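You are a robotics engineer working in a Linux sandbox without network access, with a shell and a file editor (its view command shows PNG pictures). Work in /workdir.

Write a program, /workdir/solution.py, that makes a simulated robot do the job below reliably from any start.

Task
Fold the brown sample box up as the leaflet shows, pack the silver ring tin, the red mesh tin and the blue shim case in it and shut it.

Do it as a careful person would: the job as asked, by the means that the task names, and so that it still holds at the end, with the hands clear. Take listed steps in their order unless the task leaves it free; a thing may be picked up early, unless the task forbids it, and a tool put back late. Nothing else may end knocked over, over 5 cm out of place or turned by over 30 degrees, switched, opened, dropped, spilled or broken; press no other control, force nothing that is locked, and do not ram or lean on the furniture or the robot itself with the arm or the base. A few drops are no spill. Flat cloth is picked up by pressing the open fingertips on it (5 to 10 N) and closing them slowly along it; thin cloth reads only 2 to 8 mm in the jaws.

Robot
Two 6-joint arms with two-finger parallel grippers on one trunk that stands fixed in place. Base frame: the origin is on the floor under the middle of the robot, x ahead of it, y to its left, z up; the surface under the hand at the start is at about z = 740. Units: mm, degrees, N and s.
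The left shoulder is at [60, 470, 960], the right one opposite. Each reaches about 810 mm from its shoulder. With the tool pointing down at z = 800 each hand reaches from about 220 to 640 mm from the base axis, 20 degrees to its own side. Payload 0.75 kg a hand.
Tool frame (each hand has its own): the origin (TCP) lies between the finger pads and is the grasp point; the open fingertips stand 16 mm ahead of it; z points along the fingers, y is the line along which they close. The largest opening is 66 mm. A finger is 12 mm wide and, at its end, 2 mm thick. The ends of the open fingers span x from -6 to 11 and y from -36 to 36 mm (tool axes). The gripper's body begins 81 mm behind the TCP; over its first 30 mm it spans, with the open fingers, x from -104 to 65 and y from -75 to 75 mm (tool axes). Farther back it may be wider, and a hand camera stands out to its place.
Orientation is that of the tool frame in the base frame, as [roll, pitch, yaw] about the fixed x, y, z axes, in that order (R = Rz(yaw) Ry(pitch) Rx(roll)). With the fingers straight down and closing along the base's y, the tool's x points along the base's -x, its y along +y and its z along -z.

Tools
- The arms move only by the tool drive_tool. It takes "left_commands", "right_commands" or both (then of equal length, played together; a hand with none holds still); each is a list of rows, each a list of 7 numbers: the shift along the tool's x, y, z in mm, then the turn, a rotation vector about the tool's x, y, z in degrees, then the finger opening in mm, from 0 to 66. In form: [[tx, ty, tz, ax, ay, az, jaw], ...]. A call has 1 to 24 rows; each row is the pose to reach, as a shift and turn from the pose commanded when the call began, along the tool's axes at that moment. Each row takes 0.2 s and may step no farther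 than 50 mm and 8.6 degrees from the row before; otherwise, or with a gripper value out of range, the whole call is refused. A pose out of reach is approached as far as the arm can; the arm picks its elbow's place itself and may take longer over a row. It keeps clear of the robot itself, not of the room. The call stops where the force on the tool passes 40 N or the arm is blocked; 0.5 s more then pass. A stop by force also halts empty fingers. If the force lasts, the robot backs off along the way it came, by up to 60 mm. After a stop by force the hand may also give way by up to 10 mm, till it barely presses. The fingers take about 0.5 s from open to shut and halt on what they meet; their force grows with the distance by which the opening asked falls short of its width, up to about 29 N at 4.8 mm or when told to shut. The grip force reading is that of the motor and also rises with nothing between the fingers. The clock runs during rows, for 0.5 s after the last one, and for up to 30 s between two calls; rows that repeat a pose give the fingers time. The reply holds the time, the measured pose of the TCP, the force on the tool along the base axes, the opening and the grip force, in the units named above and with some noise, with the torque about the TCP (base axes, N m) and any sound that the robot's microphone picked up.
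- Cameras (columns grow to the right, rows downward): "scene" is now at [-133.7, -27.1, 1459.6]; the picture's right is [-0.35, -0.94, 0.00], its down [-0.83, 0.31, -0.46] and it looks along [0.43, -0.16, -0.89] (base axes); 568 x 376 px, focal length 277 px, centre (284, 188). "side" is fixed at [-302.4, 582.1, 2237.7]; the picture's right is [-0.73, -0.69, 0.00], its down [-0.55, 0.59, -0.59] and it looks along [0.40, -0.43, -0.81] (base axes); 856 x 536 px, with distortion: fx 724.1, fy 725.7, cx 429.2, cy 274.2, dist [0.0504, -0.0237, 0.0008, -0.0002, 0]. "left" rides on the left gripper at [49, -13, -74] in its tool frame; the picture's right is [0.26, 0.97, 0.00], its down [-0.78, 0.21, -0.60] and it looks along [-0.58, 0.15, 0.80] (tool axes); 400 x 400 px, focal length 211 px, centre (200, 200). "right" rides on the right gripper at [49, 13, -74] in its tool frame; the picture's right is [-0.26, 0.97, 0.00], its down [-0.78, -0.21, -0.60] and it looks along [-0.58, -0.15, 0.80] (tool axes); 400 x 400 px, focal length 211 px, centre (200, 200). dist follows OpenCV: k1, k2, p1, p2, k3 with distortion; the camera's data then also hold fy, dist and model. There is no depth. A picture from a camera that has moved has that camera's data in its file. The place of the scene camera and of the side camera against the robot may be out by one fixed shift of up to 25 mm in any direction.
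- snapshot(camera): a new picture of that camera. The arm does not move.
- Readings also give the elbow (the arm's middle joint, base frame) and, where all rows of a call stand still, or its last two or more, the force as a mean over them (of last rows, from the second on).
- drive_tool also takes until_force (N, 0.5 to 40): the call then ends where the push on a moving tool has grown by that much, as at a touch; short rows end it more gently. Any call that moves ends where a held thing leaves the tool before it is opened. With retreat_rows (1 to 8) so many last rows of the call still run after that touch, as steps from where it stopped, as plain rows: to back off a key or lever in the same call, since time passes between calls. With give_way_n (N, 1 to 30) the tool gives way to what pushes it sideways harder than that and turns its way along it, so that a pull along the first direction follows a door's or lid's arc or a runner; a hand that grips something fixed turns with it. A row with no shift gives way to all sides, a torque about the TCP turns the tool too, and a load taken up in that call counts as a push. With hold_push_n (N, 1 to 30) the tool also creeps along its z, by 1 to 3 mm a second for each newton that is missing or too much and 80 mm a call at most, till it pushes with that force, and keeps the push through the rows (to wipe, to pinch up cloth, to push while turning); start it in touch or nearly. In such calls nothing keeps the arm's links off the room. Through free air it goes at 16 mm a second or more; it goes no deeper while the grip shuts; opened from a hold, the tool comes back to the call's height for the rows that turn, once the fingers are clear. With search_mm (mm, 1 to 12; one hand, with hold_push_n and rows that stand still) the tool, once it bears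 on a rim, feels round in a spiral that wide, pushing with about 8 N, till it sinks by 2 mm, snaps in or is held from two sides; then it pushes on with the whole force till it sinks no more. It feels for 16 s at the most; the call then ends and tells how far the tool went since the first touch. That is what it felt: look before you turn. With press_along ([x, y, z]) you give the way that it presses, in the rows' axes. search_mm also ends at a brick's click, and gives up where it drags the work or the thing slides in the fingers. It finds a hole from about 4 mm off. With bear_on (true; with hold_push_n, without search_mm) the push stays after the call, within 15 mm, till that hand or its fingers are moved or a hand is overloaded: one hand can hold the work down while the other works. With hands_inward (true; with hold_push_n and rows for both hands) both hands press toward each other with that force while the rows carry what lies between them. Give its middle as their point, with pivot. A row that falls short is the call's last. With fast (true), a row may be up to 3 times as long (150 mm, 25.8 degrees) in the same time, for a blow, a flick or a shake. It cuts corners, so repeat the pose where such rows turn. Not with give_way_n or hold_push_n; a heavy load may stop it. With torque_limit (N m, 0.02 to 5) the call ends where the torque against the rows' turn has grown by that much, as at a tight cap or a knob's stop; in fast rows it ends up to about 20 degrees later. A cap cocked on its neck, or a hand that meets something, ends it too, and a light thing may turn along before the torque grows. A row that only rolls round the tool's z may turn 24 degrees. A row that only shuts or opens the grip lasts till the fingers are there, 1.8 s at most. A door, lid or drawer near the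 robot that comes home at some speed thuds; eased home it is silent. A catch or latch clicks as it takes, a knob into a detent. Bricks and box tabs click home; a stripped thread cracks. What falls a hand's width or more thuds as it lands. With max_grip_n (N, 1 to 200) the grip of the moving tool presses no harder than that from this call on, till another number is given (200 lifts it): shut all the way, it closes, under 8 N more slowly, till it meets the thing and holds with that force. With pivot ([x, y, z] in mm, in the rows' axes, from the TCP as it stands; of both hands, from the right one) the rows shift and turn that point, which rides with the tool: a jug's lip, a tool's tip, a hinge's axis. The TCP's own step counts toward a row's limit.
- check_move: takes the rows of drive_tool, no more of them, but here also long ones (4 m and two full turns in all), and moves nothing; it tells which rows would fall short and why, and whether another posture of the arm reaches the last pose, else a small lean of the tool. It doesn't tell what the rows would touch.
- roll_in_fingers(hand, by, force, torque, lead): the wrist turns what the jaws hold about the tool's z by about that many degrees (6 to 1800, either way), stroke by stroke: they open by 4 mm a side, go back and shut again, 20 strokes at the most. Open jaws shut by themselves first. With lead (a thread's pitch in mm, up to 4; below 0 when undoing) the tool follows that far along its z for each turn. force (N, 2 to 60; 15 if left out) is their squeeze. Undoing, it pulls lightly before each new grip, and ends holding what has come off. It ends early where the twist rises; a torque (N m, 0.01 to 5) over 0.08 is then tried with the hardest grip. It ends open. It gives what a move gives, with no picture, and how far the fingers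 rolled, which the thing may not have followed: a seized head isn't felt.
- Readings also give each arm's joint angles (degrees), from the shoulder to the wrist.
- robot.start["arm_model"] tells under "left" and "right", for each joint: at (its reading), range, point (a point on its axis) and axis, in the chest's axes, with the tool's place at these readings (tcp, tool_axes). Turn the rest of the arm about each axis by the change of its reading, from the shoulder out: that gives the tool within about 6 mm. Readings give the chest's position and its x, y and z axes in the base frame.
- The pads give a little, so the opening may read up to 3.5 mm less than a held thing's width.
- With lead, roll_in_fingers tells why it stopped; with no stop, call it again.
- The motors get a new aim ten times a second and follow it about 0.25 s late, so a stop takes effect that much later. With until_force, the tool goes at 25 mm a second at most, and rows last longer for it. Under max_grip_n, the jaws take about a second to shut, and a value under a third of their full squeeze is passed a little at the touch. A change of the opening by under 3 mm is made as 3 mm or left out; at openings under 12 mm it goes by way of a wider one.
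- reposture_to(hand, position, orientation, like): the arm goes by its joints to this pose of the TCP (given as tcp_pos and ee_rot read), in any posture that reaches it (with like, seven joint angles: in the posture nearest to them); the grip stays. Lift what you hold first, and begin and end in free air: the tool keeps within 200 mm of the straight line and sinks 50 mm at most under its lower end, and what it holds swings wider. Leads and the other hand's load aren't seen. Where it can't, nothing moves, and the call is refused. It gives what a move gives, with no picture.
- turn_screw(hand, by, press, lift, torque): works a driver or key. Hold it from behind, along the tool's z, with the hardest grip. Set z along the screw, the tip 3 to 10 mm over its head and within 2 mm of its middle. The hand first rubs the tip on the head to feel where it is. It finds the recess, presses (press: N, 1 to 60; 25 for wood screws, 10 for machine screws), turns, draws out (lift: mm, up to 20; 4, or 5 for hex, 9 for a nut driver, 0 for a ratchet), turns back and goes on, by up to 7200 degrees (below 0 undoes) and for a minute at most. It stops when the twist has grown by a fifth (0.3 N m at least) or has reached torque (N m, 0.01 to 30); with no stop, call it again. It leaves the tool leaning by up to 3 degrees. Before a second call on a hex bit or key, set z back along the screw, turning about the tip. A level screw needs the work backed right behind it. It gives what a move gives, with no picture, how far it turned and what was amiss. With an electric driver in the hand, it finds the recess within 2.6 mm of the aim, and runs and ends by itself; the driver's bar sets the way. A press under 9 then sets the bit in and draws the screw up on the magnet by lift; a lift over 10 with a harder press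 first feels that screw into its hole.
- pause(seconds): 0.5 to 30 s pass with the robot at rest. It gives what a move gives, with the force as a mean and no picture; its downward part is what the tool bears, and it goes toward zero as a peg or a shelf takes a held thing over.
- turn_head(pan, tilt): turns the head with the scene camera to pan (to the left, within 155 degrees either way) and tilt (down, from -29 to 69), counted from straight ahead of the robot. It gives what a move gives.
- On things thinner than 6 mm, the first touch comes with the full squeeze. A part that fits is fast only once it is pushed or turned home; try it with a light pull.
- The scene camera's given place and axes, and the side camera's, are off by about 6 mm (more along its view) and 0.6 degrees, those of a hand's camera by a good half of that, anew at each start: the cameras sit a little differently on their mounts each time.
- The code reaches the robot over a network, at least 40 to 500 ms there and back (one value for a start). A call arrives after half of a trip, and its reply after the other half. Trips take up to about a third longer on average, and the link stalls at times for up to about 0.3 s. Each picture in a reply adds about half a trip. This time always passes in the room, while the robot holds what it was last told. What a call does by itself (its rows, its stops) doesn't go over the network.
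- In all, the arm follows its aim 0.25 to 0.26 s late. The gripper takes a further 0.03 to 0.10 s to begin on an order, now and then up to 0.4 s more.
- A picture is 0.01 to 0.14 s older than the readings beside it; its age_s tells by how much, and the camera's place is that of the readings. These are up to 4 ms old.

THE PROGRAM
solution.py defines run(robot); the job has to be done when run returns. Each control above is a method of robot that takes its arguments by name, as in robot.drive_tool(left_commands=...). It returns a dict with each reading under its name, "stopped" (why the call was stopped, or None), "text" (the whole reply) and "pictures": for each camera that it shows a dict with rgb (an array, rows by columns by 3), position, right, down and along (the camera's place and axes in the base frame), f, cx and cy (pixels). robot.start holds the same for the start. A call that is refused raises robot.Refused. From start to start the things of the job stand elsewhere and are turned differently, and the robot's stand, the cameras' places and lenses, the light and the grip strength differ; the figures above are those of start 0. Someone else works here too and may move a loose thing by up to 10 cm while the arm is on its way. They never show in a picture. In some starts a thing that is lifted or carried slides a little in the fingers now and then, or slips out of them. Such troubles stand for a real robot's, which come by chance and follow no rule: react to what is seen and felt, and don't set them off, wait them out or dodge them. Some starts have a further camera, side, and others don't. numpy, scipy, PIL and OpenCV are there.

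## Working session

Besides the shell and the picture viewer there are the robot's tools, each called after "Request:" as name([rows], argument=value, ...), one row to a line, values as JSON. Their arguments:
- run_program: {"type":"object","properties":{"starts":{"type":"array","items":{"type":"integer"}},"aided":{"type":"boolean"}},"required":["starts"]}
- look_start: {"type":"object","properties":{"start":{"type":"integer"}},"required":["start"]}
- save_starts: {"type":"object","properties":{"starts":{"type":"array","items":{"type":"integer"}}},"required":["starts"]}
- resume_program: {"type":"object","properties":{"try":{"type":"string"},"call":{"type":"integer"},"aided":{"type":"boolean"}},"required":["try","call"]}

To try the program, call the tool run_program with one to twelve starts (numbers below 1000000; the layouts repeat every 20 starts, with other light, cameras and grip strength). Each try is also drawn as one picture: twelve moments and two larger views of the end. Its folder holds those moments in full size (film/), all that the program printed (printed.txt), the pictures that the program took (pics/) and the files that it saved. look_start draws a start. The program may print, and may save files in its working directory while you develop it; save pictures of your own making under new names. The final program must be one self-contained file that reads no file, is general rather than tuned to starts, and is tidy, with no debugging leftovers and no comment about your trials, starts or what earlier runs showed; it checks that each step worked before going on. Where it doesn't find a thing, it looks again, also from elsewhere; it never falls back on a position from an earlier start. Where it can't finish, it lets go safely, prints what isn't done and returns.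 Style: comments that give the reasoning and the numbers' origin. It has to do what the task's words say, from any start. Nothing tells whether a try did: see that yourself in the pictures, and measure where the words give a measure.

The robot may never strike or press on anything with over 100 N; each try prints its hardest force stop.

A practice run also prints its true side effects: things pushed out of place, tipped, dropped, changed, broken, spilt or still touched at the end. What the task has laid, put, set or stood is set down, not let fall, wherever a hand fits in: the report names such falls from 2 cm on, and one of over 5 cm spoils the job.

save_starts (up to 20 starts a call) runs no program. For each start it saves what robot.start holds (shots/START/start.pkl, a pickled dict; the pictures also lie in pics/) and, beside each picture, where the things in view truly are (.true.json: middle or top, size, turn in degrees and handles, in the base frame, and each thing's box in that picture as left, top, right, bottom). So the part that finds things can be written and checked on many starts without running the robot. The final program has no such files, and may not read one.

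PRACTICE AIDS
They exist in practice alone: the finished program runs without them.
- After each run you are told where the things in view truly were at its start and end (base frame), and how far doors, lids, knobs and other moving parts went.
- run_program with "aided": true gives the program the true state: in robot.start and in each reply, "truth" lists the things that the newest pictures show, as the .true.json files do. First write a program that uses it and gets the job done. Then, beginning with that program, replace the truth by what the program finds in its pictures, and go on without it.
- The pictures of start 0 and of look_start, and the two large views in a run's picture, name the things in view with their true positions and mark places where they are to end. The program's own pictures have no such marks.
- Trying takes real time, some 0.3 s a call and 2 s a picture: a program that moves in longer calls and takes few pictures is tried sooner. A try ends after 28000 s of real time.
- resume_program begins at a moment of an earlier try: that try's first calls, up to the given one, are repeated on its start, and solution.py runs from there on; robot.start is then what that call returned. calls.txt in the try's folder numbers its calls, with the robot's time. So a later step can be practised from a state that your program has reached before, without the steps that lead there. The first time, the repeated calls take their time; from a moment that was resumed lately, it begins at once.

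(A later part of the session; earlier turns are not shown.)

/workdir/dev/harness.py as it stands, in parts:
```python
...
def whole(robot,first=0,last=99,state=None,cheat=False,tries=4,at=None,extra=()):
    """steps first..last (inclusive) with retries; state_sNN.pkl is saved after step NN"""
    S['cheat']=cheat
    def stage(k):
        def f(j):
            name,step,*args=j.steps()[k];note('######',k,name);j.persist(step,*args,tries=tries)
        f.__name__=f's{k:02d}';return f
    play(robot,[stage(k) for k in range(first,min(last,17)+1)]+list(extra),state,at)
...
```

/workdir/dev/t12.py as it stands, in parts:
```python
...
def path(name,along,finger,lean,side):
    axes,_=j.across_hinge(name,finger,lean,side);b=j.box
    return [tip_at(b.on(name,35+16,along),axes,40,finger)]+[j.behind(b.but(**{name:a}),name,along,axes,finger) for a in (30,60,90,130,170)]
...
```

```bash
cd /workdir && cat src/66_fold.py
```

```text
    # ---- folding

    def across_hinge(self, name, finger, lean, sideways=0.0):
        """Tool axes for work on a panel with a level hinge, `finger` being the outer, lower
        one. `lean` tips the hand outward, `sideways` along the hinge. Gives axes and finger."""
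        outward = self.box.yaw + heading(PANELS[name].way)
        return turn(level(outward), sideways) @ tool(outward - 90 * finger, lean, outward), finger

    def kink(self, arm, name, along, axes, finger, stages):
        """Start a fold on flat card. No fingertip fits under it, so one is stood on the
        bench, pushed against the cut edge and swung up: friction takes the edge along.
        A stage holds the angles to which the creases bend and the lifting force that takes."""
        rig, flat = self.rig, self.box.but(**dict.fromkeys(stages[0][0], 0.0))
        outward, width = flat.way(name), 40.3 if name == "inner" else PANELS[name].width

        def at(box, shift, force=NO_FORCE):
            return tip_at(box.on(name, width, along) + shift, axes, FOLD_JAW, finger, force)
        beside = at(flat, 5 * outward + (2 * abs(axes[2, 1]) + 5 * abs(axes[2, 0]) - CARD / 2) * Z)
        self.travel(arm, beside.but(9 * Z), height=min(TABLE + 100, arm.aim.p[2]))
        rig.settle(arm)
        rig.move(arm, beside.but(-2 * Z), step=3)
        show(arm, "bench")
        # The touch shows at what height the readings put the bench.
        level_error = (arm.true_pose().tip(finger)[2] - TABLE - CARD / 2) * Z
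        path = [at(flat, level_error, -f * EDGE_PUSH * outward - down * Z) for f, down in
                zip((0.1, 0.2, 0.3, 0.4, 0.5, 0.6, 0.7, 0.85, 1, 1, 1, 1), (4, 5, 5, 5, 5, 5, 5, 5, 5, 5, 3, 1))]
        box, lift = flat, 0.0
        for (angles, next_lift), shares in zip(stages, (np.linspace(0.1, 1, 17) ** 1.6, np.linspace(0.15, 1, 7))):
            for f in shares:
                bent = box.but(**{crease: box.angles[crease] * (1 - f) + f * angle for crease, angle in angles.items()})
                up = lift + (next_lift - lift) * min(4 * f, 1)
                path.append(at(bent, level_error, up * bent.normal(name) - EDGE_PUSH * bent.way(name)))
            box, lift = bent, next_lift
        rig.play({arm: path})
        show(arm, "kinked")
        rig.pause(3)
        clear = path[-1].but(force=NO_FORCE)
        rig.move(arm, clear, beside.but(10 * outward).at_height(clear.p[2]), step=6)
        show(arm, "let go")
        self.box = self.box.sprung(stages[-1][0])

    def start_fold(self, arm, name, along, axes, finger, stages, ranges):
        """Kink a panel until a finger can surely get under its edge."""
        for tries_left in (3, 2, 1, 0):
            if self.box.on(name, PANELS[name].width)[2] > TABLE + 13:
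                return
            if not tries_left:
                raise Trouble(f"the {name} did not come up")
            self.kink(arm, name, along, axes, finger, stages)
            self.measure(arm, ranges, *self.box.local(self.box.on(name, 0, along))[:2])

    def behind(self, box, name, along, axes, finger, newtons=0.0):
        """Pose in which the outer finger bears on a panel of `box`, `overlap` short of its
        edge: with its face on the edge at first, later with its tip on the card."""
        outward, way = turn(Z, box.yaw) @ PANELS[name].way, box.way(name)
        overlap = 14 if name == "inner" else 12
        slope = 85 - np.degrees(np.arcsin(-axes[:, 2] @ outward))
        if wrap(heading([way @ outward, way[2]]) - 120) + 120 < slope:
            way = cos(slope) * outward + sin(slope) * Z
        point = box.on(name, PANELS[name].width, along, -CARD / 2) - overlap * way
        point[2] = max(point[2], TABLE + 3 + 5 * abs(axes[2, 0]))
        return tip_at(point, axes, FOLD_JAW, finger, newtons * box.normal(name))

    @staticmethod
    def opened(pose, finger, jaw):
        """The pose with another opening, one finger staying where it is."""
        return tip_at(pose.tip(finger), pose.axes, jaw, finger)

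    def fold_over(self, arm, name, along, hand, stages, seconds=SETTING_TIME, pin=None):
        """Take a started fold through stages of (crease angles, force on the panel, the hand's
        lean), and hold it at the last while the creases set. They spring back by two fifths.
        `pin` is what holds the box down, if that has to wait until the finger is in place."""
        rig, box, (_, newtons, lean) = self.rig, self.box, stages[0]
        path = [self.behind(box, name, along, *hand(lean))]
        for angles, next_newtons, next_lean in stages[1:]:
            steps = box.folding(angles)
            path += [self.behind(between, name, along, *hand(lean + (next_lean - lean) * k / len(steps)),
                                 newtons + (next_newtons - newtons) * min(k / 4, 1)) for k, between in enumerate(steps, 1)]
            box, newtons, lean = steps[-1], next_newtons, next_lean
        outward = turn(Z, box.yaw) @ PANELS[name].way
        if pin:
            finger = hand(lean)[1]
            wide = self.opened(path[0], finger, OPEN)
            edge = self.box.but(base=0, **{name: 0}).on(name, PANELS[name].width, along)
            self.travel(arm, wide.but(((edge - wide.tip(finger)) @ outward + 10) * outward), step=10)
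            rig.move(arm, wide, wide, step=8)
            rig.settle(arm)
            show(arm, "under")
            pin()
            show(arm, "pinned")
            path[:0] = [self.opened(wide, finger, jaw) for jaw in (60, 55, 50, 45)]
        else:
            self.travel(arm, path[0].but(14 * outward), height=path[0].p[2] + 30, step=8)
        rig.move(arm, *path, path[-1], step=8)
        show(arm, "folded")
        if pin:
            rig.lean_in(arm, box.normal(name))
            show(arm, "homed")
        rig.pause(seconds)
        show(arm, "held")
        eased = max(0.45 * box.angles[name], self.box.angles[name] - 5)
        back = [self.behind(between, name, along, *hand(lean)) for between in box.folding({name: eased}, 10)]
        rig.move(arm, *back, back[-1].but(10 * outward + 30 * Z), step=12)
        show(arm, "released")
        self.box = self.box.sprung(stages[-1][0])

    def raise_side(self, arm):
        name, s, holder = f"{arm.name} side", arm.side, self.other(arm)
        self.to_folding_place("sides")
        self.hold(holder, [(-15, -25 * s)], 24, 6 * level(self.box.yaw + 90 * s))
        self.measure(arm, {name: (0, 100)}, 0, 110 * s)
        self.start_fold(arm, name, -15, *self.across_hinge(name, s, 45), [({name: 45}, 5.5)], {name: (0, 60)})
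        self.fold_over(arm, name, -15, partial(self.across_hinge, name, s), [({}, 0, 45), ({name: 140}, 9, 45)])
        # The ears ride on the base meanwhile, which leaves them bent back a little.
        self.box = self.box.but(**{f"{arm.name} {end} ear": -12 for end in ("front", "back")})
        self.measure(arm, {name: (0, 110)}, 0, 90 * s)
        self.let_go(holder)
        if self.box.angles[name] < 68:
            raise Trouble(f"the {name} does not stand")

    def straighten_side(self, arm):
        """Folding the ears pushes the side out, which lifts them; a nudge stands it up again."""
        name = f"{arm.name} side"
        self.fold_over(arm, name, -15, partial(self.across_hinge, name, arm.side), [({}, 0, 35), ({name: 95}, 3.5, 35)], 2)

    def against_ear(self, arm, name, angle, face, lean, newtons=0.0):
        """Shut fingers against the outside of an ear at this angle. Pushed high up, the ear
        would tip the side wall in and dig into the base; so the hand leans out, the tip
        touches low and far from the hinge, and it slides a little inward and up as it goes."""
        box, done = self.box.but(**{name: angle}), np.clip((angle - 50) / 80, 0, 1)
        normal = unit(box.normal(name) * (1, 1, 0))
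        contact = box.on(name, PANELS[name].width - 12 - 7 * done, 0, -CARD / 2)
        contact[2] = TABLE + 14 + 9 * done
        tilt = lean * level(heading(arm.shoulder - contact))
        tilt = tilt - normal * max(20 + tilt @ normal, 0) * (1 - done)
        # The hand turns with the ear, but only over the range that the wrist's roll has room for.
        facing = self.box.but(**{name: max(angle, 0)}).normal(name)
        axes = tool(heading(facing) + face, np.linalg.norm(tilt), heading(tilt))
        pose = tip_at(contact, axes, 0, force=newtons * normal)
        points = finger_points(pose)
        return pose.but(-((points[points[:, 2] < TABLE + 42] - contact) @ normal).max() * normal)

    def swing_ear(self, arm, name, angle):
        rig, start = self.rig, self.box.angles[name]
        angles = np.linspace(start - 22, angle, 2 + int((angle - start + 22) / 6))
        (lean, face), path = self.choose(arm, product((0, 8, 16, 24, 32), (0, 180)), lambda lean, face: [
            self.against_ear(arm, name, a, face, lean, 2.5 * np.clip((a - start) / 40, 0, 1)) for a in angles])
        self.travel(arm, path[0], height=TABLE + 85, step=12)
        rig.move(arm, *path, path[-1])
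        show(arm, "ear folded", lean, face, angle)
        rig.pause(SETTING_TIME)
        show(arm, "ear held")
        back = [self.against_ear(arm, name, a, face, lean) for a in np.arange(angle, 0.5 * angle, -6)]
        rig.move(arm, *back, back[-1].but(45 * Z), step=12)
        show(arm, "ear released")
        self.box = self.box.sprung({name: angle})

    def let_go(self, holder):
        self.go_home(self.other(holder))
        self.lift_off(holder)
        self.go_home(holder)

    def fold_ear(self, arm, end):
        holder, name, side = self.other(arm), f"{arm.name} {end} ear", f"{arm.name} side"
        u, ranges = PANELS[name].hinge[0], {side: (50, 91), name: (-20, 115)}
        self.to_folding_place("ears")
        self.hold(holder, [(-1.4 * u, -35 * arm.side)], 10)
        self.measure(arm, ranges, u, 80 * arm.side)
        if self.box.angles[name] < 75:
            self.swing_ear(arm, name, 138)
            self.measure(arm, ranges, u, 80 * arm.side)
        if end == "back" and self.box.angles[side] < 83:
            self.straighten_side(arm)
            self.measure(arm, {side: ranges[side]}, 0, 80 * arm.side)
        self.let_go(holder)
        if self.box.angles[name] < 72 or (end == "back" and self.box.angles[side] < 80):
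            raise Trouble(f"the {name} does not stay in")

    def at_front(self, u, height, lean, jaw, finger=-1, push=(0, 0), aside=1.0):
        """The right hand across the front wall, off to its own side to leave the left one room.
        Finger -1 is the outer one; `push` is inward and upward."""
        axes, _ = self.across_hinge("front", -1, lean, -11 * aside)
        return tip_at(self.box.point(u, -15 - 27 * aside, height), axes, jaw, finger,
                      push[0] * level(self.box.yaw) + push[1] * Z)

    def hold_for_front(self):
        work = [self.at_front(*pose) for pose in ((-112, 5, -25, 0), (-100, 35, -25, 0),
                                                  (-72, 30, 20, 66), (-72, 15, 0, 20), (-72, 70, 0, 20))]
        self.hold(self.left, [(22, 36), (28, 36)], 24, -5 * level(self.box.yaw), work)

    def fold_front(self):
        self.to_front_place()
        self.hold_for_front()
        self.measure(self.right, {"front": (0, 90), "top": (0, 95)}, -70, -40)
        if self.box.angles["top"] < 40:
            self.start_fold(self.right, "inner", -15, *self.across_hinge("front", -1, 17),
                            [({"front": 10, "top": 17, "inner": 13}, 3), ({"front": 0, "top": 48, "inner": 13}, 5)],
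                            {"top": (0, 45)})
            save("kinked")
            self.crease_roll()
            save("creased")
        if self.box.angles["front"] < 42:
            self.raise_front()
            save("raised")
        self.lock_front()
        self.box = self.box.but(**TRAY)
        self.let_go(self.left)

    def crease_roll(self):
        rig, arm = self.rig, self.right
        self.travel(arm, self.at_front(-163, 4, 20, 50, aside=0), height=TABLE + 50, step=8)
        rig.move(arm, self.at_front(-149, 4, 20, 46, push=(3, 0), aside=0),
                 self.at_front(-132, 5, 15, 30, push=(8, 0), aside=0.4), self.at_front(-121, 5, 0, 16, push=(3, -4)), step=4)
        show(arm, "forked")
        rig.move(arm, *[self.at_front(-113, 5, 0, 0, 0, (0, -2))] * 3, max_grip_n=15)
        show(arm, "pinched", rig.reply["right_grip_force"])
        rig.move(arm, self.at_front(-112, 6, -25, 0, 0, (0, -2)), step=4)
        rig.pause(SETTING_TIME)
        show(arm, "held")
        rig.move(arm, self.at_front(-109, 21, -25, 0, 0, (2, 5)), self.at_front(-97, 37, -25, 0, 0, (4, 4)), step=4)
        rig.pause(3)
        show(arm, "lifted")
        rig.move(arm, *[self.at_front(-105, 28, -10, 0, 0)] * 2, *[self.at_front(-105, 28, -10, 30, 0)] * 2,
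                 self.at_front(-103, 85, -5, 30, 0), step=10)
        show(arm, "released")
        self.box = self.box.but(front=25, top=54, inner=4)
        self.measure(arm, {"front": (0, 60), "top": (0, 90)}, -70, -40)
        if self.box.angles["top"] < 40:
            raise Trouble("the front wall's top did not take a crease")

    def raise_front(self):
        """Push the front wall upright with the outer finger; the open inner one clears the roll."""
        rig, arm = self.rig, self.right

        def behind_front(box, newtons):
            angle = max(box.angles["front"], 55)
            u, _, height = box.local(box.on("front", 43, 0, -CARD / 2)) - 11 * vec(-cos(angle), 0, sin(angle))
            return self.at_front(u, max(height, 5), 20, OPEN, -1, (newtons * sin(angle), newtons * cos(angle)))
        boxes = [self.box] + self.box.folding({"front": 85})
        path = [behind_front(box, min(3 * k, 4.5)) for k, box in enumerate(boxes)]
        overhang = max(0, (path[0].tip(-1) - self.box.on("inner", 43)) @ level(self.box.yaw))
        self.travel(arm, path[0].but(-(overhang + 15) * level(self.box.yaw)), height=TABLE + 110, step=10)
        rig.move(arm, *path, path[-1], step=8)
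        show(arm, "up")
        rig.pause(SETTING_TIME)
        show(arm, "up")
        back = [behind_front(box, 0) for box in boxes[-1].folding({"front": 45}, 10)]
        rig.move(arm, *back, back[-1].but(-10 * level(self.box.yaw)), back[-1].but(70 * Z), step=12)
        self.box = self.box.sprung({"front": 90})
        self.measure(arm, {"front": (10, 90), "top": (30, 90)}, -70, -40)
        if self.box.angles["front"] < 40:
            raise Trouble("the front wall does not stay up")

    def caliper(self, box, gap, newtons):
        """The inner fingertip pushing on the inner wall, the outer one `gap` behind the front wall,
        whose crease takes 0.2 N m."""
        rolled = box.angles["top"] + box.angles["inner"]
        outer = box.local(box.on("front", np.interp(rolled, (100, 180), (31, 14)), 0, -CARD / 2))
        inner = box.local(box.on("inner", 32, 0, -CARD / 2))
        lean = min(heading((inner - outer)[::2]), 27)
        outermost = min(outer[0], box.local(box.on("top", 0, 0, -CARD / 2))[0])
        push = newtons * box.normal("inner") @ turn(Z, box.yaw)
        if gap <= 0:
            push[0] = min(push[0] + (200 - push[0] * inner[2] + push[2] * (inner[0] + 69)) / outer[2], 4)
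        return self.at_front(inner[0], inner[2], lean, (inner[0] - outermost) / cos(lean) + gap, 1, push[::2])

    def lock_front(self):
        rig, arm, box = self.rig, self.right, self.box
        self.travel(arm, self.caliper(box, 12, 0).but(-12 * box.normal("inner")), height=TABLE + 110, step=10)
        for (front, top, inner), gap, newtons in (((70, 78, 10), 8, 3.5), ((90, 67, 8), 0, 2.5), ((90, 88, 14), 0, 6),
                                                  ((90, 94, 42), 0, 8)):
            steps = box.folding({"front": front, "top": top, "inner": inner})
            rig.move(arm, *[self.caliper(between, gap, newtons) for between in steps], step=8, max_grip_n=200)
            show(arm, "roll")
            box = steps[-1]
            if inner < 12:
                rig.home_in(arm)
        for _ in range(3):
            if self.click_home():
                return
        raise Trouble("the tabs did not click home")

    def click_home(self):
        """The tabs scrape over the base, which takes a pinch at the very foot of the wall. Pushed
        down while the pinch eases, they catch in their slots; a press on the top drives them home."""
        rig, arm, heard = self.rig, self.right, self.rig.clicks
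        low = self.at_front(-58.5, 7, 0, 26, 0, (0, -7))
        rig.move(arm, low.at_height(arm.aim.p[2]).but(force=arm.aim.force), low, low, low, step=4)
        show(arm, "low")
        pinch = self.at_front(-65.5, 7, 0, 0, 0, (0, -5))
        rig.move(arm, *[pinch] * 6, *[pinch.but(force=-28 * Z)] * 2, step=2, max_grip_n=200)
        show(arm, "pinched", rig.reply["right_grip_force"])
        rig.move(arm, *[pinch.but(force=-14 * Z)] * 5, max_grip_n=12)
        show(arm, "eased", rig.reply["right_grip_force"])
        free = pinch.but(jaw=24)
        rig.move(arm, *[free] * 3, free.but(52 * Z, force=NO_FORCE), step=10)
        show(arm, "free")
        top = self.at_front(-63.5, 47, 0, 0, 0)
        rig.move(arm, *[top.but(10 * Z)] * 3, top, *[top.but(force=-30 * Z)] * 3, step=4)
        show(arm, "pressing")
        rig.pause(5)
        show(arm, "pressing")
        rig.move(arm, top, top.but(12 * Z), step=4)
        show(arm, "pressed")
        return rig.clicks > heard
```

```bash
cd /workdir && cat src/68_lid.py src/69_main.py; cat dev/harness.py
```

```text
    # ---- the lid

    def on_front(self, box, height, jaw, aside=0):
        """The right hand astride the locked front wall, upright or leant `aside` to the right."""
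        yaw = box.yaw + (-90 if aside else 90)
        return tip_at(box.point(-65.7, -15 - aside, height), tool(yaw, aside, box.yaw - 90), jaw)

    def drag(self, goal):
        """Take the tray by its front wall and slide it to a place."""
        rig, arm = self.rig, self.right
        for mm, degrees in ((12, 4.5), (9, 3.5), (11, 4), (12, 4.5), (12, 4.5)):
            self.find_box(arm)
            if self.box.near(goal, mm, degrees):
                return
            self.travel(arm, self.on_front(self.box, 28, 34), step=12)
            rig.move(arm, *[arm.aim.but(jaw=0)] * 2, max_grip_n=15)
            rig.move(arm, *[self.on_front(self.box.but(place), 28, 0) for place in np.linspace(self.box.place, goal, 12)])
            rig.home_in(arm)
            show(arm, "dragged")
            self.box = self.box.but(goal)
            self.release_tray()
        raise Trouble("the tray could not be slid into reach")

    @staticmethod
    def astride_lid(arm, finger, lean, edge, box, newtons=0.0, jaw=OPEN, overlap=17):
        """Open fingers astride the lid's side edge, `edge` from its middle, with `finger` behind it."""
        along = -sin(lean) * level(box.yaw + 90 * arm.side) - cos(lean) * Z
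        axes = fork_axes(along, arm.side * finger * np.cross(box.way("lid"), along))
        tip = box.on("lid", 85, arm.side * edge, -CARD / 2) + overlap * along
        tip[2] = max(tip[2], TABLE + 2)
        return tip_at(tip, axes, jaw, finger, newtons * box.normal("lid"))

    def fork_for_lid(self, arm, edge, boxes):
        outward = level(self.box.yaw + 90 * arm.side)
        option, _ = self.choose(arm, product((1, -1), (48, 42, 36, 30)), lambda finger, lean: [
            self.astride_lid(arm, finger, lean, edge, box, jaw=jaw).but(out * outward)
            for box, out, jaw in [(boxes[0], 26, OPEN)] + [(box, 0, OPEN) for box in boxes] + [(boxes[0], 0, 16)]])
        note("fork", option)
        return partial(self.astride_lid, arm, *option, edge)

    def grip_tray(self, aside=0):
        pose = self.on_front(self.box, 28, 34, aside)
        self.travel(self.right, pose.but(-30 * pose.axes[:, 2]))
        self.rig.move(self.right, pose, pose, step=8)
        self.rig.move(self.right, *[pose.but(jaw=0)] * 2, max_grip_n=22)

    def crease_back(self):
        self.drag(self.station("flap"))
        rig, arm, box = self.rig, self.left, self.box
        outward, ups = level(box.yaw + 90), box.but(back=6).folding({"back": 90, "lid": 7}, 5)
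        self.grip_tray()
        fork = self.fork_for_lid(arm, 121.7, ups)
        upright, edge, tilt = self.right.aim, box.point(-70.5, 0), turn(-outward, 10)
        rig.move(self.right, Pose(edge + tilt @ (upright.p - edge), tilt @ upright.axes, 0), step=3)
        show(self.right, "tilted")
        under = fork(box.but(back=6))
        self.travel(arm, under.but(28 * outward + 25 * Z))
        rig.move(arm, under.but(22 * outward), under, step=10)
        show(arm, "under")
        rig.move(self.right, upright.but(force=-3 * Z), step=3)
        show(arm, "lowered")
        rig.move(arm, *[fork(b, min(k / 2, 2.2)) for k, b in enumerate(ups)])
        show(arm, "raised")
        downs = [fork(b, np.interp(b.angles["back"], (30, 50), (-1.5, 0)), 16, 12)
                 for b in ups[-1].folding({"back": 4, "lid": 0}, 6)]
        rig.move(arm, *downs, downs[-1])
        show(arm, "laid back")
        free = fork(box.but(back=5), 0, 50, 12)
        rig.move(arm, free, free, free, free.but(30 * outward + 10 * Z))
        show(arm, "released")
        self.release_tray()
        self.go_home(self.right)
        self.box = box.but(back=12)
        self.measure(arm, {"back": (0, 50)}, 150, 60, 220)
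        if self.box.angles["back"] < 7:
            raise Trouble("the lid does not stand off the bench")

    def release_tray(self):
        arm = self.right
        loose = arm.aim.but(jaw=30, force=NO_FORCE)
        self.rig.move(arm, loose, loose, loose, loose.but(-45 * loose.axes[:, 2]), step=10)

    def plan_tab(self, arm, name, alongs, spots):
        """How the hand is to fold a wing or the flap, and where the other one pins the lid."""
        outward = turn(Z, self.box.yaw) @ PANELS[name].way
        (along, sideways, lean, finger), work = self.choose(
            arm, product(alongs, (0, -12, 12, -24, 24), (48, 42, 36), (1, -1)), lambda along, sideways, lean, finger: [
                self.behind(self.box.but(**{name: a}), name, along, *self.across_hinge(name, finger, lean, sideways))
                .but(out * outward) for a, out in ((25, 30), (25, 0), (60, 0), (110, 0), (160, 0))])
        note(name, along, sideways, lean, finger)
        pose = self.pressing_pose(self.other(arm), [[self.box.point(*spot, CARD)] for spot in spots], (25, 32, 40, 18), work)
        return along, partial(self.across_hinge, name, finger, sideways=sideways), lean, pose

    def fold_tab(self, arm, name, station, alongs, spots, pushes, seconds, least):
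        """Fold a wing or the flap by `pushes` of (angle, force), and farther if it then rests under `least`."""
        holder, ranges = self.other(arm), {"back": (0, 27), name: (0, 120)}
        if not self.box.near(self.station(station), 12, 4.5):
            self.go_home(self.left)
            self.drag(self.station(station))
        for more in (0, 10, 20):
            self.go_home(holder)
            # With the lid pressed flat, the set of the back crease rocks the tray up.
            self.box = self.box.but(base=self.box.angles["back"], **{name: max(self.box.angles[name], 25)})
            along, hand, lean, pose = self.plan_tab(arm, name, alongs, spots)
            stages = [({}, 0, lean)] + [({name: angle + more}, newtons, lean) for angle, newtons in pushes]
            pin = partial(self.press, holder, pose, 28, 6 * turn(Z, self.box.yaw) @ PANELS[name].way, 45)
            try:
                self.fold_over(arm, name, along, hand, stages, seconds, pin)
            finally:
                self.box = self.box.but(base=0)
            self.lift_off(holder)
            self.go_home(holder)
            self.measure(arm, ranges, *PANELS[name].hinge[:2], slant=10)
            if self.box.angles[name] >= least:
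                return
        raise Trouble(f"the {name} does not stay up")

    def fold_wing(self, arm):
        self.fold_tab(arm, f"{arm.name} wing", "flap" if arm is self.left else "lid", (0,),
                      ((180, 5 * arm.side), (195, 0)), [(70, 7.5), (154, 6)], SETTING_TIME, 86)

    def fold_flap(self):
        self.fold_tab(self.left, "flap", "flap", (30, 10), ((185, -30), (175, -35)), [(75, 9), (102, 4.5)], 1, 44)

    def raise_back(self):
        self.drag(self.station("lid"))
        rig, arm, box = self.rig, self.left, self.box
        outward, ups = level(box.yaw + 90), [box] + box.folding({"back": 90, "lid": 7}, 5)
        self.grip_tray(38)
        fork = self.fork_for_lid(arm, 87, ups)
        under = fork(box).but(-4 * Z)
        self.travel(arm, under.but(24 * outward), step=12)
        rig.move(arm, under, step=8)
        show(arm, "under")
        rig.move(arm, *[fork(b, min(k / 2, 2.4)) for k, b in enumerate(ups)])
        show(arm, "raised")
        rig.pause(SETTING_TIME)
        downs = [fork(b) for b in ups[-1].folding({"back": 40, "lid": 0}, 6)]
        rig.move(arm, *downs, downs[-1].but(-70 * downs[-1].axes[:, 2]))
        show(arm, "released")
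        self.release_tray()
        self.go_home(self.right)
        self.box = box.but(back=47)
        self.measure(arm, {"back": (5, 80)}, 70, 0, 240, 0)
        if self.box.angles["back"] < 30:
            raise Trouble("the back wall does not stay up")

    @staticmethod
    def on_lid(finger, sideways, box, short, jaw, tilt, backward=0.0, down=0.0):
        """One finger on the lid's outside, `short` of its ridge with the flap, the other one `jaw`
        ahead of it. The hand leans `sideways` to the left and by `tilt` toward the back."""
        axes = turn(level(box.yaw + 90), tilt) @ tool(box.yaw - 90 * finger, sideways, box.yaw + 90)
        slope = max(box.angles["back"] + box.angles["lid"], 90 - tilt)
        tip = box.on("lid", PANELS["lid"].width, 0, -CARD / 2) - short * (cos(slope) * level(box.yaw) + sin(slope) * Z)
        return tip_at(tip, axes, jaw, finger, backward * level(box.yaw) - down * Z)

    @staticmethod
    def astride_ridge(box, short, beyond):
        """Opening and tilt that put the other finger on the flap, `beyond` the ridge."""
        chord = box.on("flap", beyond, 0, -CARD / 2) - box.on("lid", PANELS["lid"].width - short, 0, -CARD / 2)
        return np.linalg.norm(chord), np.degrees(np.arcsin(unit(chord)[2]))

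    def shutting(self, finger, sideways):
        """The left hand's poses for shutting the lid, in five parts."""
        at, box = partial(self.on_lid, finger, sideways), self.box
        springy = box.angles["flap"]

        def astride(lid, flap, short, beyond, *force):
            there = box.but(back=89, lid=lid, flap=flap)
            return at(there, short, *self.astride_ridge(there, short, beyond), *force)

        def through(make, *stations):
            return [make(*values) for a, b in zip(stations, stations[1:])
                    for values in np.linspace(a, b, 2 + int(np.abs(np.subtract(a, b)).max() / 4))[1:]]
        ups = box.folding({"back": 90, "lid": 20}, 5)
        jaw, tilt = self.astride_ridge(ups[-1].but(flap=springy + 5), 13, 15)
        over = [at(box, 13, 60, 0).but(14 * level(box.yaw))] + [
            at(b, 13, 60, tilt * (k / len(ups)) ** 2, -min(k, 2.2)) for k, b in enumerate([box] + ups)]
        nest = [at(ups[-1], 13, gap, tilt, -2, 1) for gap in np.linspace(56, jaw, 6)]
        nest.append(astride(20, springy + 10, 13, 15, -1.5, 3.5))
        lower = through(astride, (20, springy + 10, 13, 15, -1.5, 3.5), (45, springy + 10, 14, 15, -0.5, 3),
                        (66, springy + 5, 18, 15, 0, 2.2))
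        bend = through(astride, (66, springy + 5, 18, 15, 0, 2.2), (66, springy + 3, 36, 22, 0, 2.2),
                       (66, 96, 40, 22, 4.5, 3))
        tuck = through(astride, (66, 96, 40, 22, 4.5, 3), (72, 96, 40, 22, 4, 3), (78, 92, 40, 20, 3.2, 3))
        return over, nest, lower, bend, tuck

    def backstop(self, lean, tilt):
        """The right hand's shut fingertips against the back wall, high enough that it cannot tip."""
        yaw = self.box.yaw
        return tip_at(self.box.point(76.5, 0, 33), turn(level(yaw + 90), tilt) @ tool(yaw, lean, yaw - 90), 0)

    def shut(self):
        self.go_home(self.right)
        self.measure(self.left, {"back": (25, 95), "lid": (0, 95)}, 70, 0, 240, 0)
        if self.box.angles["lid"] > 25:
            raise Trouble("the lid has sprung open")
        rig, arm, holder, box = self.rig, self.left, self.right, self.box
        backward, height = level(box.yaw), box.points()[:, 2].max() + TIP + 12
        self.grip_tray(38)

        def reach(sideways, finger):
            over, nest, *_ = self.shutting(finger, sideways)
            return [over[0].at_height(height)] + over + nest
        (sideways, finger), _ = self.choose(arm, product((20, 26), (1,)), reach)
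        over, nest, lower, bend, tuck = self.shutting(finger, sideways)
        note("ridge", sideways, finger)
        self.travel(arm, over[0], height, step=12)
        rig.move(arm, *over)
        show(arm, "over")
        rig.move(arm, *nest)
        show(arm, "nested")
        self.release_tray()
        self.go_home(holder)
        show(arm, "alone")
        rig.move(arm, *lower)
        show(arm, "lower")
        self.box = box.but(back=89, lid=66)
        option, (stop,) = self.choose(holder, product((35, 42), (15, 20)), lambda *o: [self.backstop(*o)], lower[-1:] + bend + tuck)
        note("backstop", option)
        self.travel(holder, stop.but(12 * backward - 50 * stop.axes[:, 2]), TABLE + 90)
        rig.move(holder, stop.but(12 * backward), stop.but(1 * backward), step=8)
        rig.settle(holder)
        show(holder, "backstop")
        save("backstop")
        for path in (bend, tuck):
            path = rig.line(arm, path, 5)
            rig.play({arm: path, holder: [stop.but(force=-0.6 * (pose.force @ backward) * backward) for pose in path]})
            show(arm, "tuck"), show(holder, "tuck")
            rig.home_in(holder), rig.home_in(arm)
            show(arm, "homed"), show(holder, "homed")
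        at = partial(self.on_lid, finger, sideways)
        entered, flush = box.but(back=88, lid=80), box.but(back=88, lid=92)
        path = rig.line(arm, [at(entered, 40, 50, -8, 0, 3), at(entered, 40, 62, 5, 0, 3), at(flush, 38, 62, 5, 0, 5)], 3)
        rig.play({arm: path, holder: [stop.but(force=-0.6 * (pose.force @ backward) * backward) for pose in path]})
        show(arm, "pressed")
        rig.move(holder, stop.but(10 * backward))
        rig.pause(SETTING_TIME)
        self.lift_off(arm, holder)
        show(arm, "off")
        self.box = box.but(back=88, lid=90, flap=88)
        self.go_home(holder)
        rig.pause(5)
        self.find_box(arm, 0)
        self.measure(arm, {"back": (35, 95), "lid": (30, 95)}, 0, 60, 220)
        if self.box.angles["back"] + self.box.angles["lid"] < 172:
            raise Trouble("the lid does not stay shut")
        self.go_home(arm)

    # ---- the whole job

    def steps(self):
        """The leaflet's steps in their order, each with what it achieves."""
        left, right = self.left, self.right
        return [("finding the box", self.calibrate), ("making room", self.clear_bench),
                ("the right side", self.raise_side, right), ("the left side", self.raise_side, left),
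                *[(f"the {arm.name} {end} ear", self.fold_ear, arm, end) for end in ("front", "back") for arm in (left, right)],
                ("the front wall", self.fold_front), ("the back wall's crease", self.crease_back),
                ("the left wing", self.fold_wing, left), ("the flap", self.fold_flap), ("the right wing", self.fold_wing, right),
                ("the back wall", self.raise_back), *[(f"packing the {item.name}", self.pack, item) for item in self.items],
                ("shutting the lid", self.shut)]


def run(robot):
    job = Job(robot)
    steps = job.steps()
    for done, (_, step, *arguments) in enumerate(steps):
        try:
            job.persist(step, *arguments)
        except Trouble:
            print("Not done:", ", ".join(name for name, *_ in steps[done:]))
            return
    print("The box is folded, packed and shut.")
"""dev harness: logs calls, saves pictures with beliefs and truth, checkpoints"""
import sys,os,pickle,time,traceback,builtins
sys.path.insert(0,'/workdir/dev')
import numpy as np, sol
from sol import *
np.set_printoptions(precision=1,suppress=True,linewidth=220)
NAMES={'left side':'left side','right side':'right side','left front ear':'left front ear','right front ear':'right front ear','left back ear':'left back ear','right back ear':'right back ear','front wall':'front','wall top':'top','inner wall':'inner','back wall':'back','lid':'lid','left lid wing':'left wing','right lid wing':'right wing','tuck flap':'flap','lid flap':'flap','flap':'flap'}
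S={}
def note(*a):
    a=[round(float(x),2) if isinstance(x,(float,np.floating)) else x for x in a]
    builtins.print(f"[{S['P'].n}]" if 'P' in S else '',*a,file=open('log.txt','a'))
sol.note=note
class Proxy:
    def __init__(s,robot,n=0,T=None):
        s.r=robot;s.n=n;s.start=robot.start;s.Refused=robot.Refused;s.T=T or {};s.age={};s.eat(robot.start);s.last=robot.start;s.tag=''
    def eat(s,r):
        for t in r.get('truth',[]) or []: k=t['name'].replace('brown sample box ','');k=NAMES.get(k,k);s.T[k]=t;s.age[k]=s.n
    def __getattr__(s,name):
        f=getattr(s.r,name)
        def call(**kw):
            r=f(**kw);s.n+=1;s.eat(r)
            if name=='snapshot':
                j=S['job'];c=kw['camera'];arm={'left':j.left,'right':j.right}.get(c)
                pickle.dump(dict(cam=c,shot=r['pictures'][c],camera=arm and arm.camera(),read=arm and arm.read,opening=arm and arm.opening,hands=[a.true_pose() for a in j.rig.arms],box=j.box,T=s.T,age=s.age,n=s.n,tag=sys._getframe(2).f_code.co_name+'<'+sys._getframe(3).f_code.co_name),open(f'snap{s.n:04d}.pkl','wb'))
            else:
                if 'left_tcp_pos' in r: s.last=r
                extra=[l[:150] for l in r.get('text','').split('\n') if l and not l.startswith(('time_s','left_','right_','chest','head pan','left joints','right joints','truth','stops so'))]
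                if extra and name!='check_move': note('  !!',name,extra)
                j=S.get('job')
                if j: pickle.dump((s.n,name,[(a.joints,a.going,a.trim,a.commanded,a.aim) for a in j.rig.arms],{k:v for k,v in r.items() if k not in('text','pictures','truth')},s.T),open('calls.pkl','ab'))
            return r
        return call
def truth_angles(): return {k:t['now'] for k,t in S['P'].T.items() if 'now' in t}
def ang():
    P=S['P'];b=P.T.get('brown sample box')
    if not b: return ''
    short=lambda n:''.join(w[0] for w in n.split()) if ' ' in n else n
    return f"T{[int(c) for c in b['centre']]} {b['yaw']+90:.0f} t{b['tilt']} "+' '.join(f"{short(k)}={t['now']:.0f}"+('' if P.age.get(k)==P.n else '?') for k,t in sorted(P.T.items()) if 'now' in t and abs(t['now'])>1.5)
def show(arm,*tag):
    j=S['job'];R=turn(Z,j.box.yaw);p=arm.true_pose()
    note(*tag,arm.name[0],'tip',j.box.local(p.tip()),'err',(p.tip()-arm.aim.but(jaw=arm.opening).tip())@R,'F',vec(*j.rig.reply[arm.name+'_wrist_force'])@R,'jaw',arm.opening,ang())
sol.show=show;sol.ang=ang;sol.truth_angles=truth_angles;sol.S=S
def save(name):
    j=S['job'];P=S['P'];r=j.rig.robot;j.rig.robot=None;unchunk(j)
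    pickle.dump((j,P.n,P.T),open(f'state_{name}.pkl','wb'));j.rig.robot=r;note('=== saved',name,'call',P.n,'t',P.last['time_s'],ang())
def play(robot,stages,state=None,at=None):
    if state:
        j,n,T=pickle.load(open(state,'rb'))
        j.rig.__dict__.setdefault('clicks',0)
        if at:
            f=open(f'/workdir/runs/{at[0]}/calls.pkl','rb')
            while True:
                n,_,arms,reply,T=pickle.load(f)
                if n==at[1]: break
            for a,v in zip(j.rig.arms,arms): a.joints,a.going,a.trim,a.commanded,a.aim=v
            j.rig.take(reply)
        P=S['P']=Proxy(robot,n,T);j.rig.robot=P
    else:
        P=S['P']=Proxy(robot);j=Job(P)
    S['job']=j
    try:
        for st in stages:
            if callable(st): st(j);save(st.__name__.strip('<>'))
            else: eval('j.'+st+('' if '(' in st else '()'),{**vars(sol),'j':j});save(''.join(c for c in st if c.isalnum() or c=='_'))
    except Exception: note(traceback.format_exc()[-900:]);note(ang())
sol.debug=lambda *a:None
sol.save=save
def chunked(j,n=2,names=(),finger=0,minlen=12):
    """play long single-arm paths n rows at a time, logging"""
    rig=j.rig;old=type(rig).play
    def play(paths,**o):
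        L=max(map(len,paths.values()))
        if L<minlen or sys._getframe(1).f_code.co_name=='travel': return old(rig,paths,**o)
        for k in range(0,L,n):
            old(rig,{a:p[k:k+n] or p[-1:] for a,p in paths.items()},**o)
            t=truth_angles()
            for a in paths: note(k,a.name[0],[t.get(m) for m in names],j.box.local(a.true_pose().tip(finger)),'aim',j.box.local(a.aim.tip(finger)),a.aim.force@turn(Z,j.box.yaw),'F',vec(*rig.reply[a.name+'_wrist_force'])@turn(Z,j.box.yaw),a.opening)
    rig.play=play
def unchunk(j): j.rig.__dict__.pop('play',None)
def whole(robot,first=0,last=99,state=None,cheat=False,tries=4,at=None,extra=()):
    """steps first..last (inclusive) with retries; state_sNN.pkl is saved after step NN"""
    S['cheat']=cheat
    def stage(k):
        def f(j):
            name,step,*args=j.steps()[k];note('######',k,name);j.persist(step,*args,tries=tries)
        f.__name__=f's{k:02d}';return f
    play(robot,[stage(k) for k in range(first,min(last,17)+1)]+list(extra),state,at)
def more_views(slants=(30,)):
    """data collection: extra views after each measure / in-place gauge"""
    old=Job.gauge
    def gauge(j,picture,ranges):
        f=sys._getframe(1);arm=f.f_locals['arm'];before=j.box;old(j,picture,ranges)
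        if f.f_code.co_name=='measure': t,d=j.box.point(f.f_locals['u'],f.f_locals['v'],20),f.f_locals['distance'];sl=slants
        elif 'top' in ranges: t,d,sl=j.box.point(-120,-50,20),180,(0,)+tuple(slants)
        else: return
        n0=S['P'].n;ns=[]
        for s in sl:
            try: j.look_from(arm,t,d,s);ns.append(S['P'].n)
            except Trouble as e: note('extra view',e)
        pickle.dump((n0,ns,before,ranges,truth_angles()),open('gauges.pkl','ab'))
    Job.gauge=gauge
def slips(plan):
    """emulate slips: plan = list of (fraction of the level way, or None) per carry"""
    old=Rig.play;plan=list(plan)
    def play(rig,paths,resumes=5,**o):
        if sys._getframe(1).f_code.co_name=='carry' and plan:
            f=plan.pop(0)
            if f is not None:
                (arm,path),=paths.items();k=max(1,int(f*len(path)));j=S['job']
                old(rig,{arm:path[:k]});old(rig,{arm:[path[k-1].but(jaw=min(66,arm.opening+12))]*3});old(rig,{arm:[path[k-1]]*3})
                note('SLIP at',j.box.local(arm.true_pose().tip()),[(t['centre'],t.get('tilt')) for n,t in S['P'].T.items() if n in [i.name for i in j.items]])
                raise Stopped('slip')
        return old(rig,paths,resumes,**o)
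    Rig.play=play
```

```bash
cd /workdir && cp -r src backup/src_066 && cat dev/ed.py && cat dev/d1.py && awk 'length>120{print FILENAME": "FNR": "length}' src/*.py; python3 -m pyflakes --version; python3 -m pycodestyle --version; (python3 dev/d1.py 0 17 0 15 -v > /tmp/base_dry.txt 2>&1; wc /tmp/base_dry.txt; tail -5 /tmp/base_dry.txt)
```

```text
def sub(path, old, new, count=1):
    path='/workdir/src/'+path if '/' not in path else path
    s=open(path).read()
    assert s.count(old)>=1, (path, old[:60])
    assert count!=1 or s.count(old)==1, (path, 'multiple', old[:60])
    open(path,'w').write(s.replace(old,new))
def method(path, name, new):
    """replace a whole method/function (with decorator) by new text"""
    import re
    path='/workdir/src/'+path if '/' not in path else path
    L=open(path).read().split('\n')
    idx=[i for i,l in enumerate(L) if re.match(r'(    )?def '+name+r'\(',l)]
    assert len(idx)==1,(name,idx)
    i=idx[0];ind=len(L[i])-len(L[i].lstrip());k=i+1
    while k<len(L) and (not L[k].strip() or len(L[k])-len(L[k].lstrip())>ind): k+=1
    while not L[k-1].strip(): k-=1
    if L[i-1].strip().startswith('@'): i-=1
    new=new.strip('\n').split('\n') if new.strip() else []
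    if not new and k<len(L) and not L[k].strip(): k+=1
    open(path,'w').write('\n'.join(L[:i]+new+L[k:]))
"""dry run of whole job over layouts"""
from dry import *
def layout(k):
    T={}
    for f in glob.glob(f'shots/{k}/pics/*.true.json'):
        for t in json.load(open(f))['things']: T[t['name']]=t
    return T
def setup(k):
    j=fresh();T=layout(k);b=T["brown sample box"];import os;D=float(os.environ.get("ASIDE",0));j.box=Box(*(vec(*b["centre"][:2])+(0,D)),b["yaw"]+90)
    for a in j.rig.arms: a.aside=D-50*(k==15)
    for it in j.items:
        t=T.get(it.name)
        it.place=(vec(*t["centre"][:2],t["yaw"]+90) if t else vec(290,-400,0))+D*Y
        it.search=(lambda it:lambda p,c,h,f=0:(it.place.copy(),1.0))(it)
    j.survey=lambda w:None;j.gauge=lambda p,r:None
    old=j.rig.play
    def play(paths,**o):
        old(paths,**o);f=sys._getframe(2)
        if f.f_code.co_name=='take': f.f_locals['arm'].opening=f.f_locals['item'].width
        if f.f_code.co_name=='click_home': j.rig.clicks+=1
    j.rig.play=play
    for a in j.rig.arms: a.aim=j.home(a);a.joints=a.read=a.reading_for(a.aim);a.commanded=a.command_for(a.aim)
    return j
if __name__=='__main__':
    a,b=map(int,sys.argv[1:3])
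    sol.note=lambda *a:print('  ',*a) if a[0] in("choose","travel") and '-v' in sys.argv else None
    for k in [int(x) for x in sys.argv[3:] if x!='-v']:
        j=setup(k);t=time.time();print('LAYOUT',k,j.box.place,[i.place.round() for i in j.items])
        for name,step,*args in j.steps()[a:b+1]:
            if '-v' in sys.argv: print(name)
            try: step(*args)
            except Trouble as e: print('  FAIL',name,e);break
        print('  ->',[i.place.round() for i in j.items],round(time.time()-t));report()
src/20_arm.py: 172: 121
src/30_box.py: 74: 124
src/60_job.py: 129: 128
src/62_items.py: 188: 132
src/64_hold.py: 23: 122
src/64_hold.py: 54: 235
src/66_fold.py: 78: 123
src/66_fold.py: 124: 123
src/66_fold.py: 213: 125
src/68_lid.py: 18: 122
src/68_lid.py: 92: 125
src/68_lid.py: 220: 132
src/68_lid.py: 235: 122
src/69_main.py: 9: 128
src/69_main.py: 11: 129
src/69_main.py: 12: 124
 13  57 574 /tmp/base_dry.txt
    ~~~~~~~~~~~~~~^^
  File "/workdir/dev/sol.py", line 1141, in get_ready
    self.rig.take(self.rig.robot.turn_head(pan=-8, tilt=56))
                  ^^^^^^^^^^^^^^^^^^^^^^^^
AttributeError: 'NoneType' object has no attribute 'turn_head'
python3.13: No module named pyflakes
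python3.13: No module named pycodestyle
```

```bash
cd /workdir && cat dev/dry.py; cat sm.sh; cat > solution.py <<'E'
import sys; sys.path.insert(0,'/workdir/dev')
from harness import *
def run(robot): whole(robot,tries=3)
E
(time python3 dev/d1.py 1 17 0 15 -v) > /tmp/base_dry.txt 2>&1; tail -30 /tmp/base_dry.txt
```

```text
"""dry run with ideal kinematics: reach and clearances"""
from util import *
import harness
sol.save=lambda n:None;sol.note=lambda *a:print(*a) if a[0]=="choose" else None;sol.show=lambda *a:None;sol.ang=lambda:''
LOG={}
def where():
    f=sys._getframe(2);n=[]
    while f:
        if f.f_code.co_filename.endswith('sol.py') and f.f_code.co_name not in('move','play','<dictcomp>'): n.append(f.f_code.co_name+(':'+f.f_locals['name'] if isinstance(f.f_locals.get('name'),str) and f.f_code.co_name not in('measure',) else ''))
        f=f.f_back
    return ">".join(n[::-1][:4])
def fore(a):
    L=a.forward(a.inverse(a.aim.p,a.aim.axes))[2];f=np.linspace(L[2][0],L[3][0],14)
    return np.vstack([f+30*d for d in(X,-X,Y,-Y,Z,-Z)])
def make(j):
    rig=j.rig
    def play(paths,**o):
        w=where();ob=cKDTree(j.obstacles())
        for k in range(max(map(len,paths.values()))):
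            for arm,p in paths.items():
                new=p[min(k,len(p)-1)];a,b=arm.commanded;arm.aim=new;c,d=arm.commanded=arm.command_for(new)
                if np.linalg.norm(c-a)>50 or np.linalg.norm(to_rotvec(b.T@d))>8.6: print('STEP',w,np.linalg.norm(c-a),np.linalg.norm(to_rotvec(b.T@d)))
                arm.read=arm.joints;arm.opening=new.jaw
            H=[np.vstack([hand_points(a.aim),fore(a)]) for a in rig.arms];hh=gap(*H)
            for arm in paths:
                body=arm.aim.p+BODY@arm.aim.axes.T
                room=arm.room(arm.aim)
                v=vec(arm.spare(arm.aim),hh,ob.query(body)[0].min(),body[:,2].min()-TABLE,room);key=w+' '+arm.name[0]
                LOG[key]=np.minimum(LOG.get(key,v),v)
    rig.pin=lambda a,p:setattr(a,"pinned",True);[setattr(a,"pinned",True) for a in rig.arms];rig.play=play;rig.pause=lambda s:None;rig.reply={"right_grip_force":0};rig.picture=lambda a:None;j.locate=lambda p:True
def report(all=False):
    print('spare, hand-hand, body-things, body-table, room')
    for k,v in LOG.items():
        if all or v[0]<3 or v[1]<30 or v[2]<18 or v[3]<25 or v[4]<10: print(k.ljust(70),v.round())
    LOG.clear()
def fresh(run='runs/013_start0'):
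    j=state(run,'calibrate');k=Job.__new__(Job);rig=j.rig
    R=sol.Rig;sol.Rig=lambda r:rig;k.__init__(None);sol.Rig=R;k.box=j.box;rig.clicks=0;make(k);return k
def verbose(): sol.debug=lambda o,m,path,f:print('   ',o,round(m),np.min([f(p) for p in path[::-3]+path[:1]],0).round())
def verbose():
    def dbg(o,m,path,f):
        arm=sys._getframe(1).f_locals['arm'];q=np.array([arm.reading_for(p) for p in path])
        print('   ',o,round(m),np.min([f(p) for p in path[::-3]+path[:1]],0).round(),q.min(0)[1:].round(),q.max(0)[1:].round())
    sol.debug=dbg
def verbose(fn=None):
    def dbg(o,m,path,f):
        if not path or (fn and sys._getframe(2).f_code.co_name!=fn): return
        arm=sys._getframe(1).f_locals['arm'];q=np.array([arm.reading_for(p) for p in path])
        if m>0: print('   ',str(o).replace('np.float64','').replace('array',''),round(m),np.min([f(p) for p in path[::-3]+path[:1]],0).round(),q.min(0)[1:].round(),q.max(0)[1:].round())
    sol.debug=dbg
#!/bin/sh
# usage: sm.sh [run-prefix] [extra grep pattern]: summary of logs of the newest batch
p=${1:-$(ls runs | tail -1 | cut -d_ -f1)}
for d in runs/${p}_*; do echo "== $d"; grep -E "TROUBLE|BAD|Error|Trouble|!!|stopped${2:+|$2}" $d/log.txt | grep -v "held thing left" | cut -c1-${W:-210}; grep "=== saved" $d/log.txt | tail -1 | cut -c1-250; done
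LAYOUT 0 [ 336. -141.   14.] [array([269., 116.,  -3.]), array([ 301., -361.,  -14.]), array([430.,  79.,  24.])]
making room
  FAIL making room the silver ring tin could not be set in its place
  -> [array([248., 156.,  90.]), array([ 301., -361.,  -14.]), array([430.,  79.,  24.])] 3
spare, hand-hand, body-things, body-table, room
LAYOUT 15 [ 394. -175.  -20.] [array([281.,   9.,  -8.]), array([ 260., -428.,   -6.]), array([504.,  41.,   7.])]
making room
  FAIL making room the silver ring tin could not be set in its place
  -> [array([248., 106.,  90.]), array([ 260., -428.,   -6.]), array([504.,  41.,   7.])] 3
spare, hand-hand, body-things, body-table, room

real	0m5.646s
user	0m5.546s
sys	0m0.053s
```

```bash
cd /workdir && cat dev/mc.py; cat dev/util.py | head -30
```

```text
"""Monte-Carlo dry run: python3 dev/mc.py seed0 seed1 [first last]"""
from d1 import *
import os,traceback
sol.note=lambda *a:None
A,B=(map(int,sys.argv[3:5]) if len(sys.argv)>3 else (1,17))
exec(os.environ.get('X',''))
for seed in range(int(sys.argv[1]),int(sys.argv[2])):
    g=np.random.default_rng(seed);k=seed%20
    D=0 if k==15 else g.choice(eval(os.environ.get('SET','[0,0,0,0,-50,50]')));os.environ['ASIDE']=str(D)
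    j=setup(k);e=g.normal(0,4)
    for a in j.rig.arms:
        a.aside+=e;a.offset=np.clip(g.normal(0,1,6),-2,2)*vec(.8,.6,.6,2,2,2);a.aim=j.home(a);a.joints=a.read=a.reading_for(a.aim);a.commanded=a.command_for(a.aim)
    def locate(p):
        f=sys._getframe(1);slid=f.f_code.co_name=='find_box' and sys._getframe(2).f_code.co_name in('slide','drag') and any(np.allclose(j.box.place,j.station(P)) for P in STATIONS)
        j.box=j.box.but(j.box.place+g.normal(0,1,3)*((5,5,1.8) if slid else (1,1,.3)));return True
    def gauge(p,r):
        def v(n,a):
            if n in('left side','right side') and a>60: return np.clip(g.normal(86,2),80,91)
            if 'wing' in n and a>60: return g.normal(95,3)
            if 'ear' in n and a>60: return g.normal(86,3)
            return np.clip(a+g.normal(0,2.5 if 20<a<85 else 1),*r[n]) if a else 0
        j.box=j.box.but(**{n:v(n,j.box.angles[n]) for n in r})
    j.locate,j.gauge=locate,gauge
    old=j.rig.play
    def play(paths,old=old,**o):
        for arm,path in paths.items():
            if min(map(arm.spare,path))<min(-4,arm.spare(arm.aim)-2): raise Trouble(f'{arm.name} reach')
        f=sys._getframe(2);old(paths,**o)
        if f.f_code.co_name=='take': f.f_locals['arm'].opening=f.f_locals['item'].width
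        if f.f_code.co_name=='click_home': j.rig.clicks+=1
    j.rig.play=play
    out=[]
    if A>1:
        j.ring.place,j.case.place=j.on_bench(LEFT_SIDINGS);j.box=Box(*j.station("sides")+g.normal(0,1,3)*(4,4,1.5))
    if A>3: j.box=j.box.but(**{f'{s} side':86 for s in('left','right')},**{f'{s} {e} ear':-15 for s in('left','right') for e in('front','back')})
    if A>7: j.box=j.box.but(**{f'{s} {e} ear':86 for s in('left','right') for e in('front','back')})
    if A>8: j.box=j.box.but(j.station("front"),**TRAY)
    if A>11: j.box=j.box.but(j.station("flap"),back=14,flap=55,**{'left wing':95})
    for name,step,*args in j.steps()[A:B+1]:
        try: step(*args)
        except Trouble as e:
            out.append(f"FAIL {name}: {e} {[f.name for f in traceback.extract_tb(e.__traceback__)][1:]} {j.box.place}");pickle.dump((j.box,[(a.offset,a.aside) for a in j.rig.arms],[i.place for i in j.items]),open(f'/tmp/mc{seed}.pkl','wb'));break
    for key,v in LOG.items():
        if v[0]<-2 or v[1]<14 or v[2]<0.5 or v[3]<15 or v[4]<-6: out.append(f'{key} {v.round()}')
    LOG.clear();print(f'seed {seed} aside {j.left.aside:.0f}',*out,sep=' | ',flush=True)
import sys;sys.path.insert(0,'/workdir/dev')
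from sol import *
import sol,pickle,glob,json,time
np.set_printoptions(precision=2,suppress=True,linewidth=200)
def calls(run):
    f=open(f'{run}/calls.pkl','rb');o=[]
    while True:
        try: o.append(pickle.load(f))
        except EOFError: return o
def snaps(run,tag=''):
    for f in sorted(glob.glob(f'{run}/snap*.pkl')):
        r=pickle.load(open(f,'rb'));r['file']=f
        if tag in r['tag']: yield r
def campic(shot): return Picture(shot['rgb'],Camera(vec(*shot['position']),np.stack([shot["right"], shot["down"], shot["along"]], 1),(shot['f'],shot['cx'],shot['cy'])))
def pic(r): return Picture(r['shot']['rgb'],r['camera'],r.get('hands',())) if r['camera'] else campic(r['shot'])
def state(run,name): return pickle.load(open(f'{run}/state_{name}.pkl','rb'))[0]
def sheet(ims,cols,path='/workdir/pics/m1.png'):
    ims=[np.uint8(np.clip(np.nan_to_num(i),0,255)) for i in ims];ims=[i if i.ndim==3 else np.dstack([i]*3) for i in ims]
    h=max(i.shape[0] for i in ims);w=max(i.shape[1] for i in ims);ims=[np.pad(i,((0,h-i.shape[0]),(0,w-i.shape[1]),(0,0))) for i in ims]
    ims+=[ims[0]*0]*(-len(ims)%cols);cv2.imwrite(path,np.vstack([np.hstack(ims[i:i+cols]) for i in range(0,len(ims),cols)])[...,::-1])
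```

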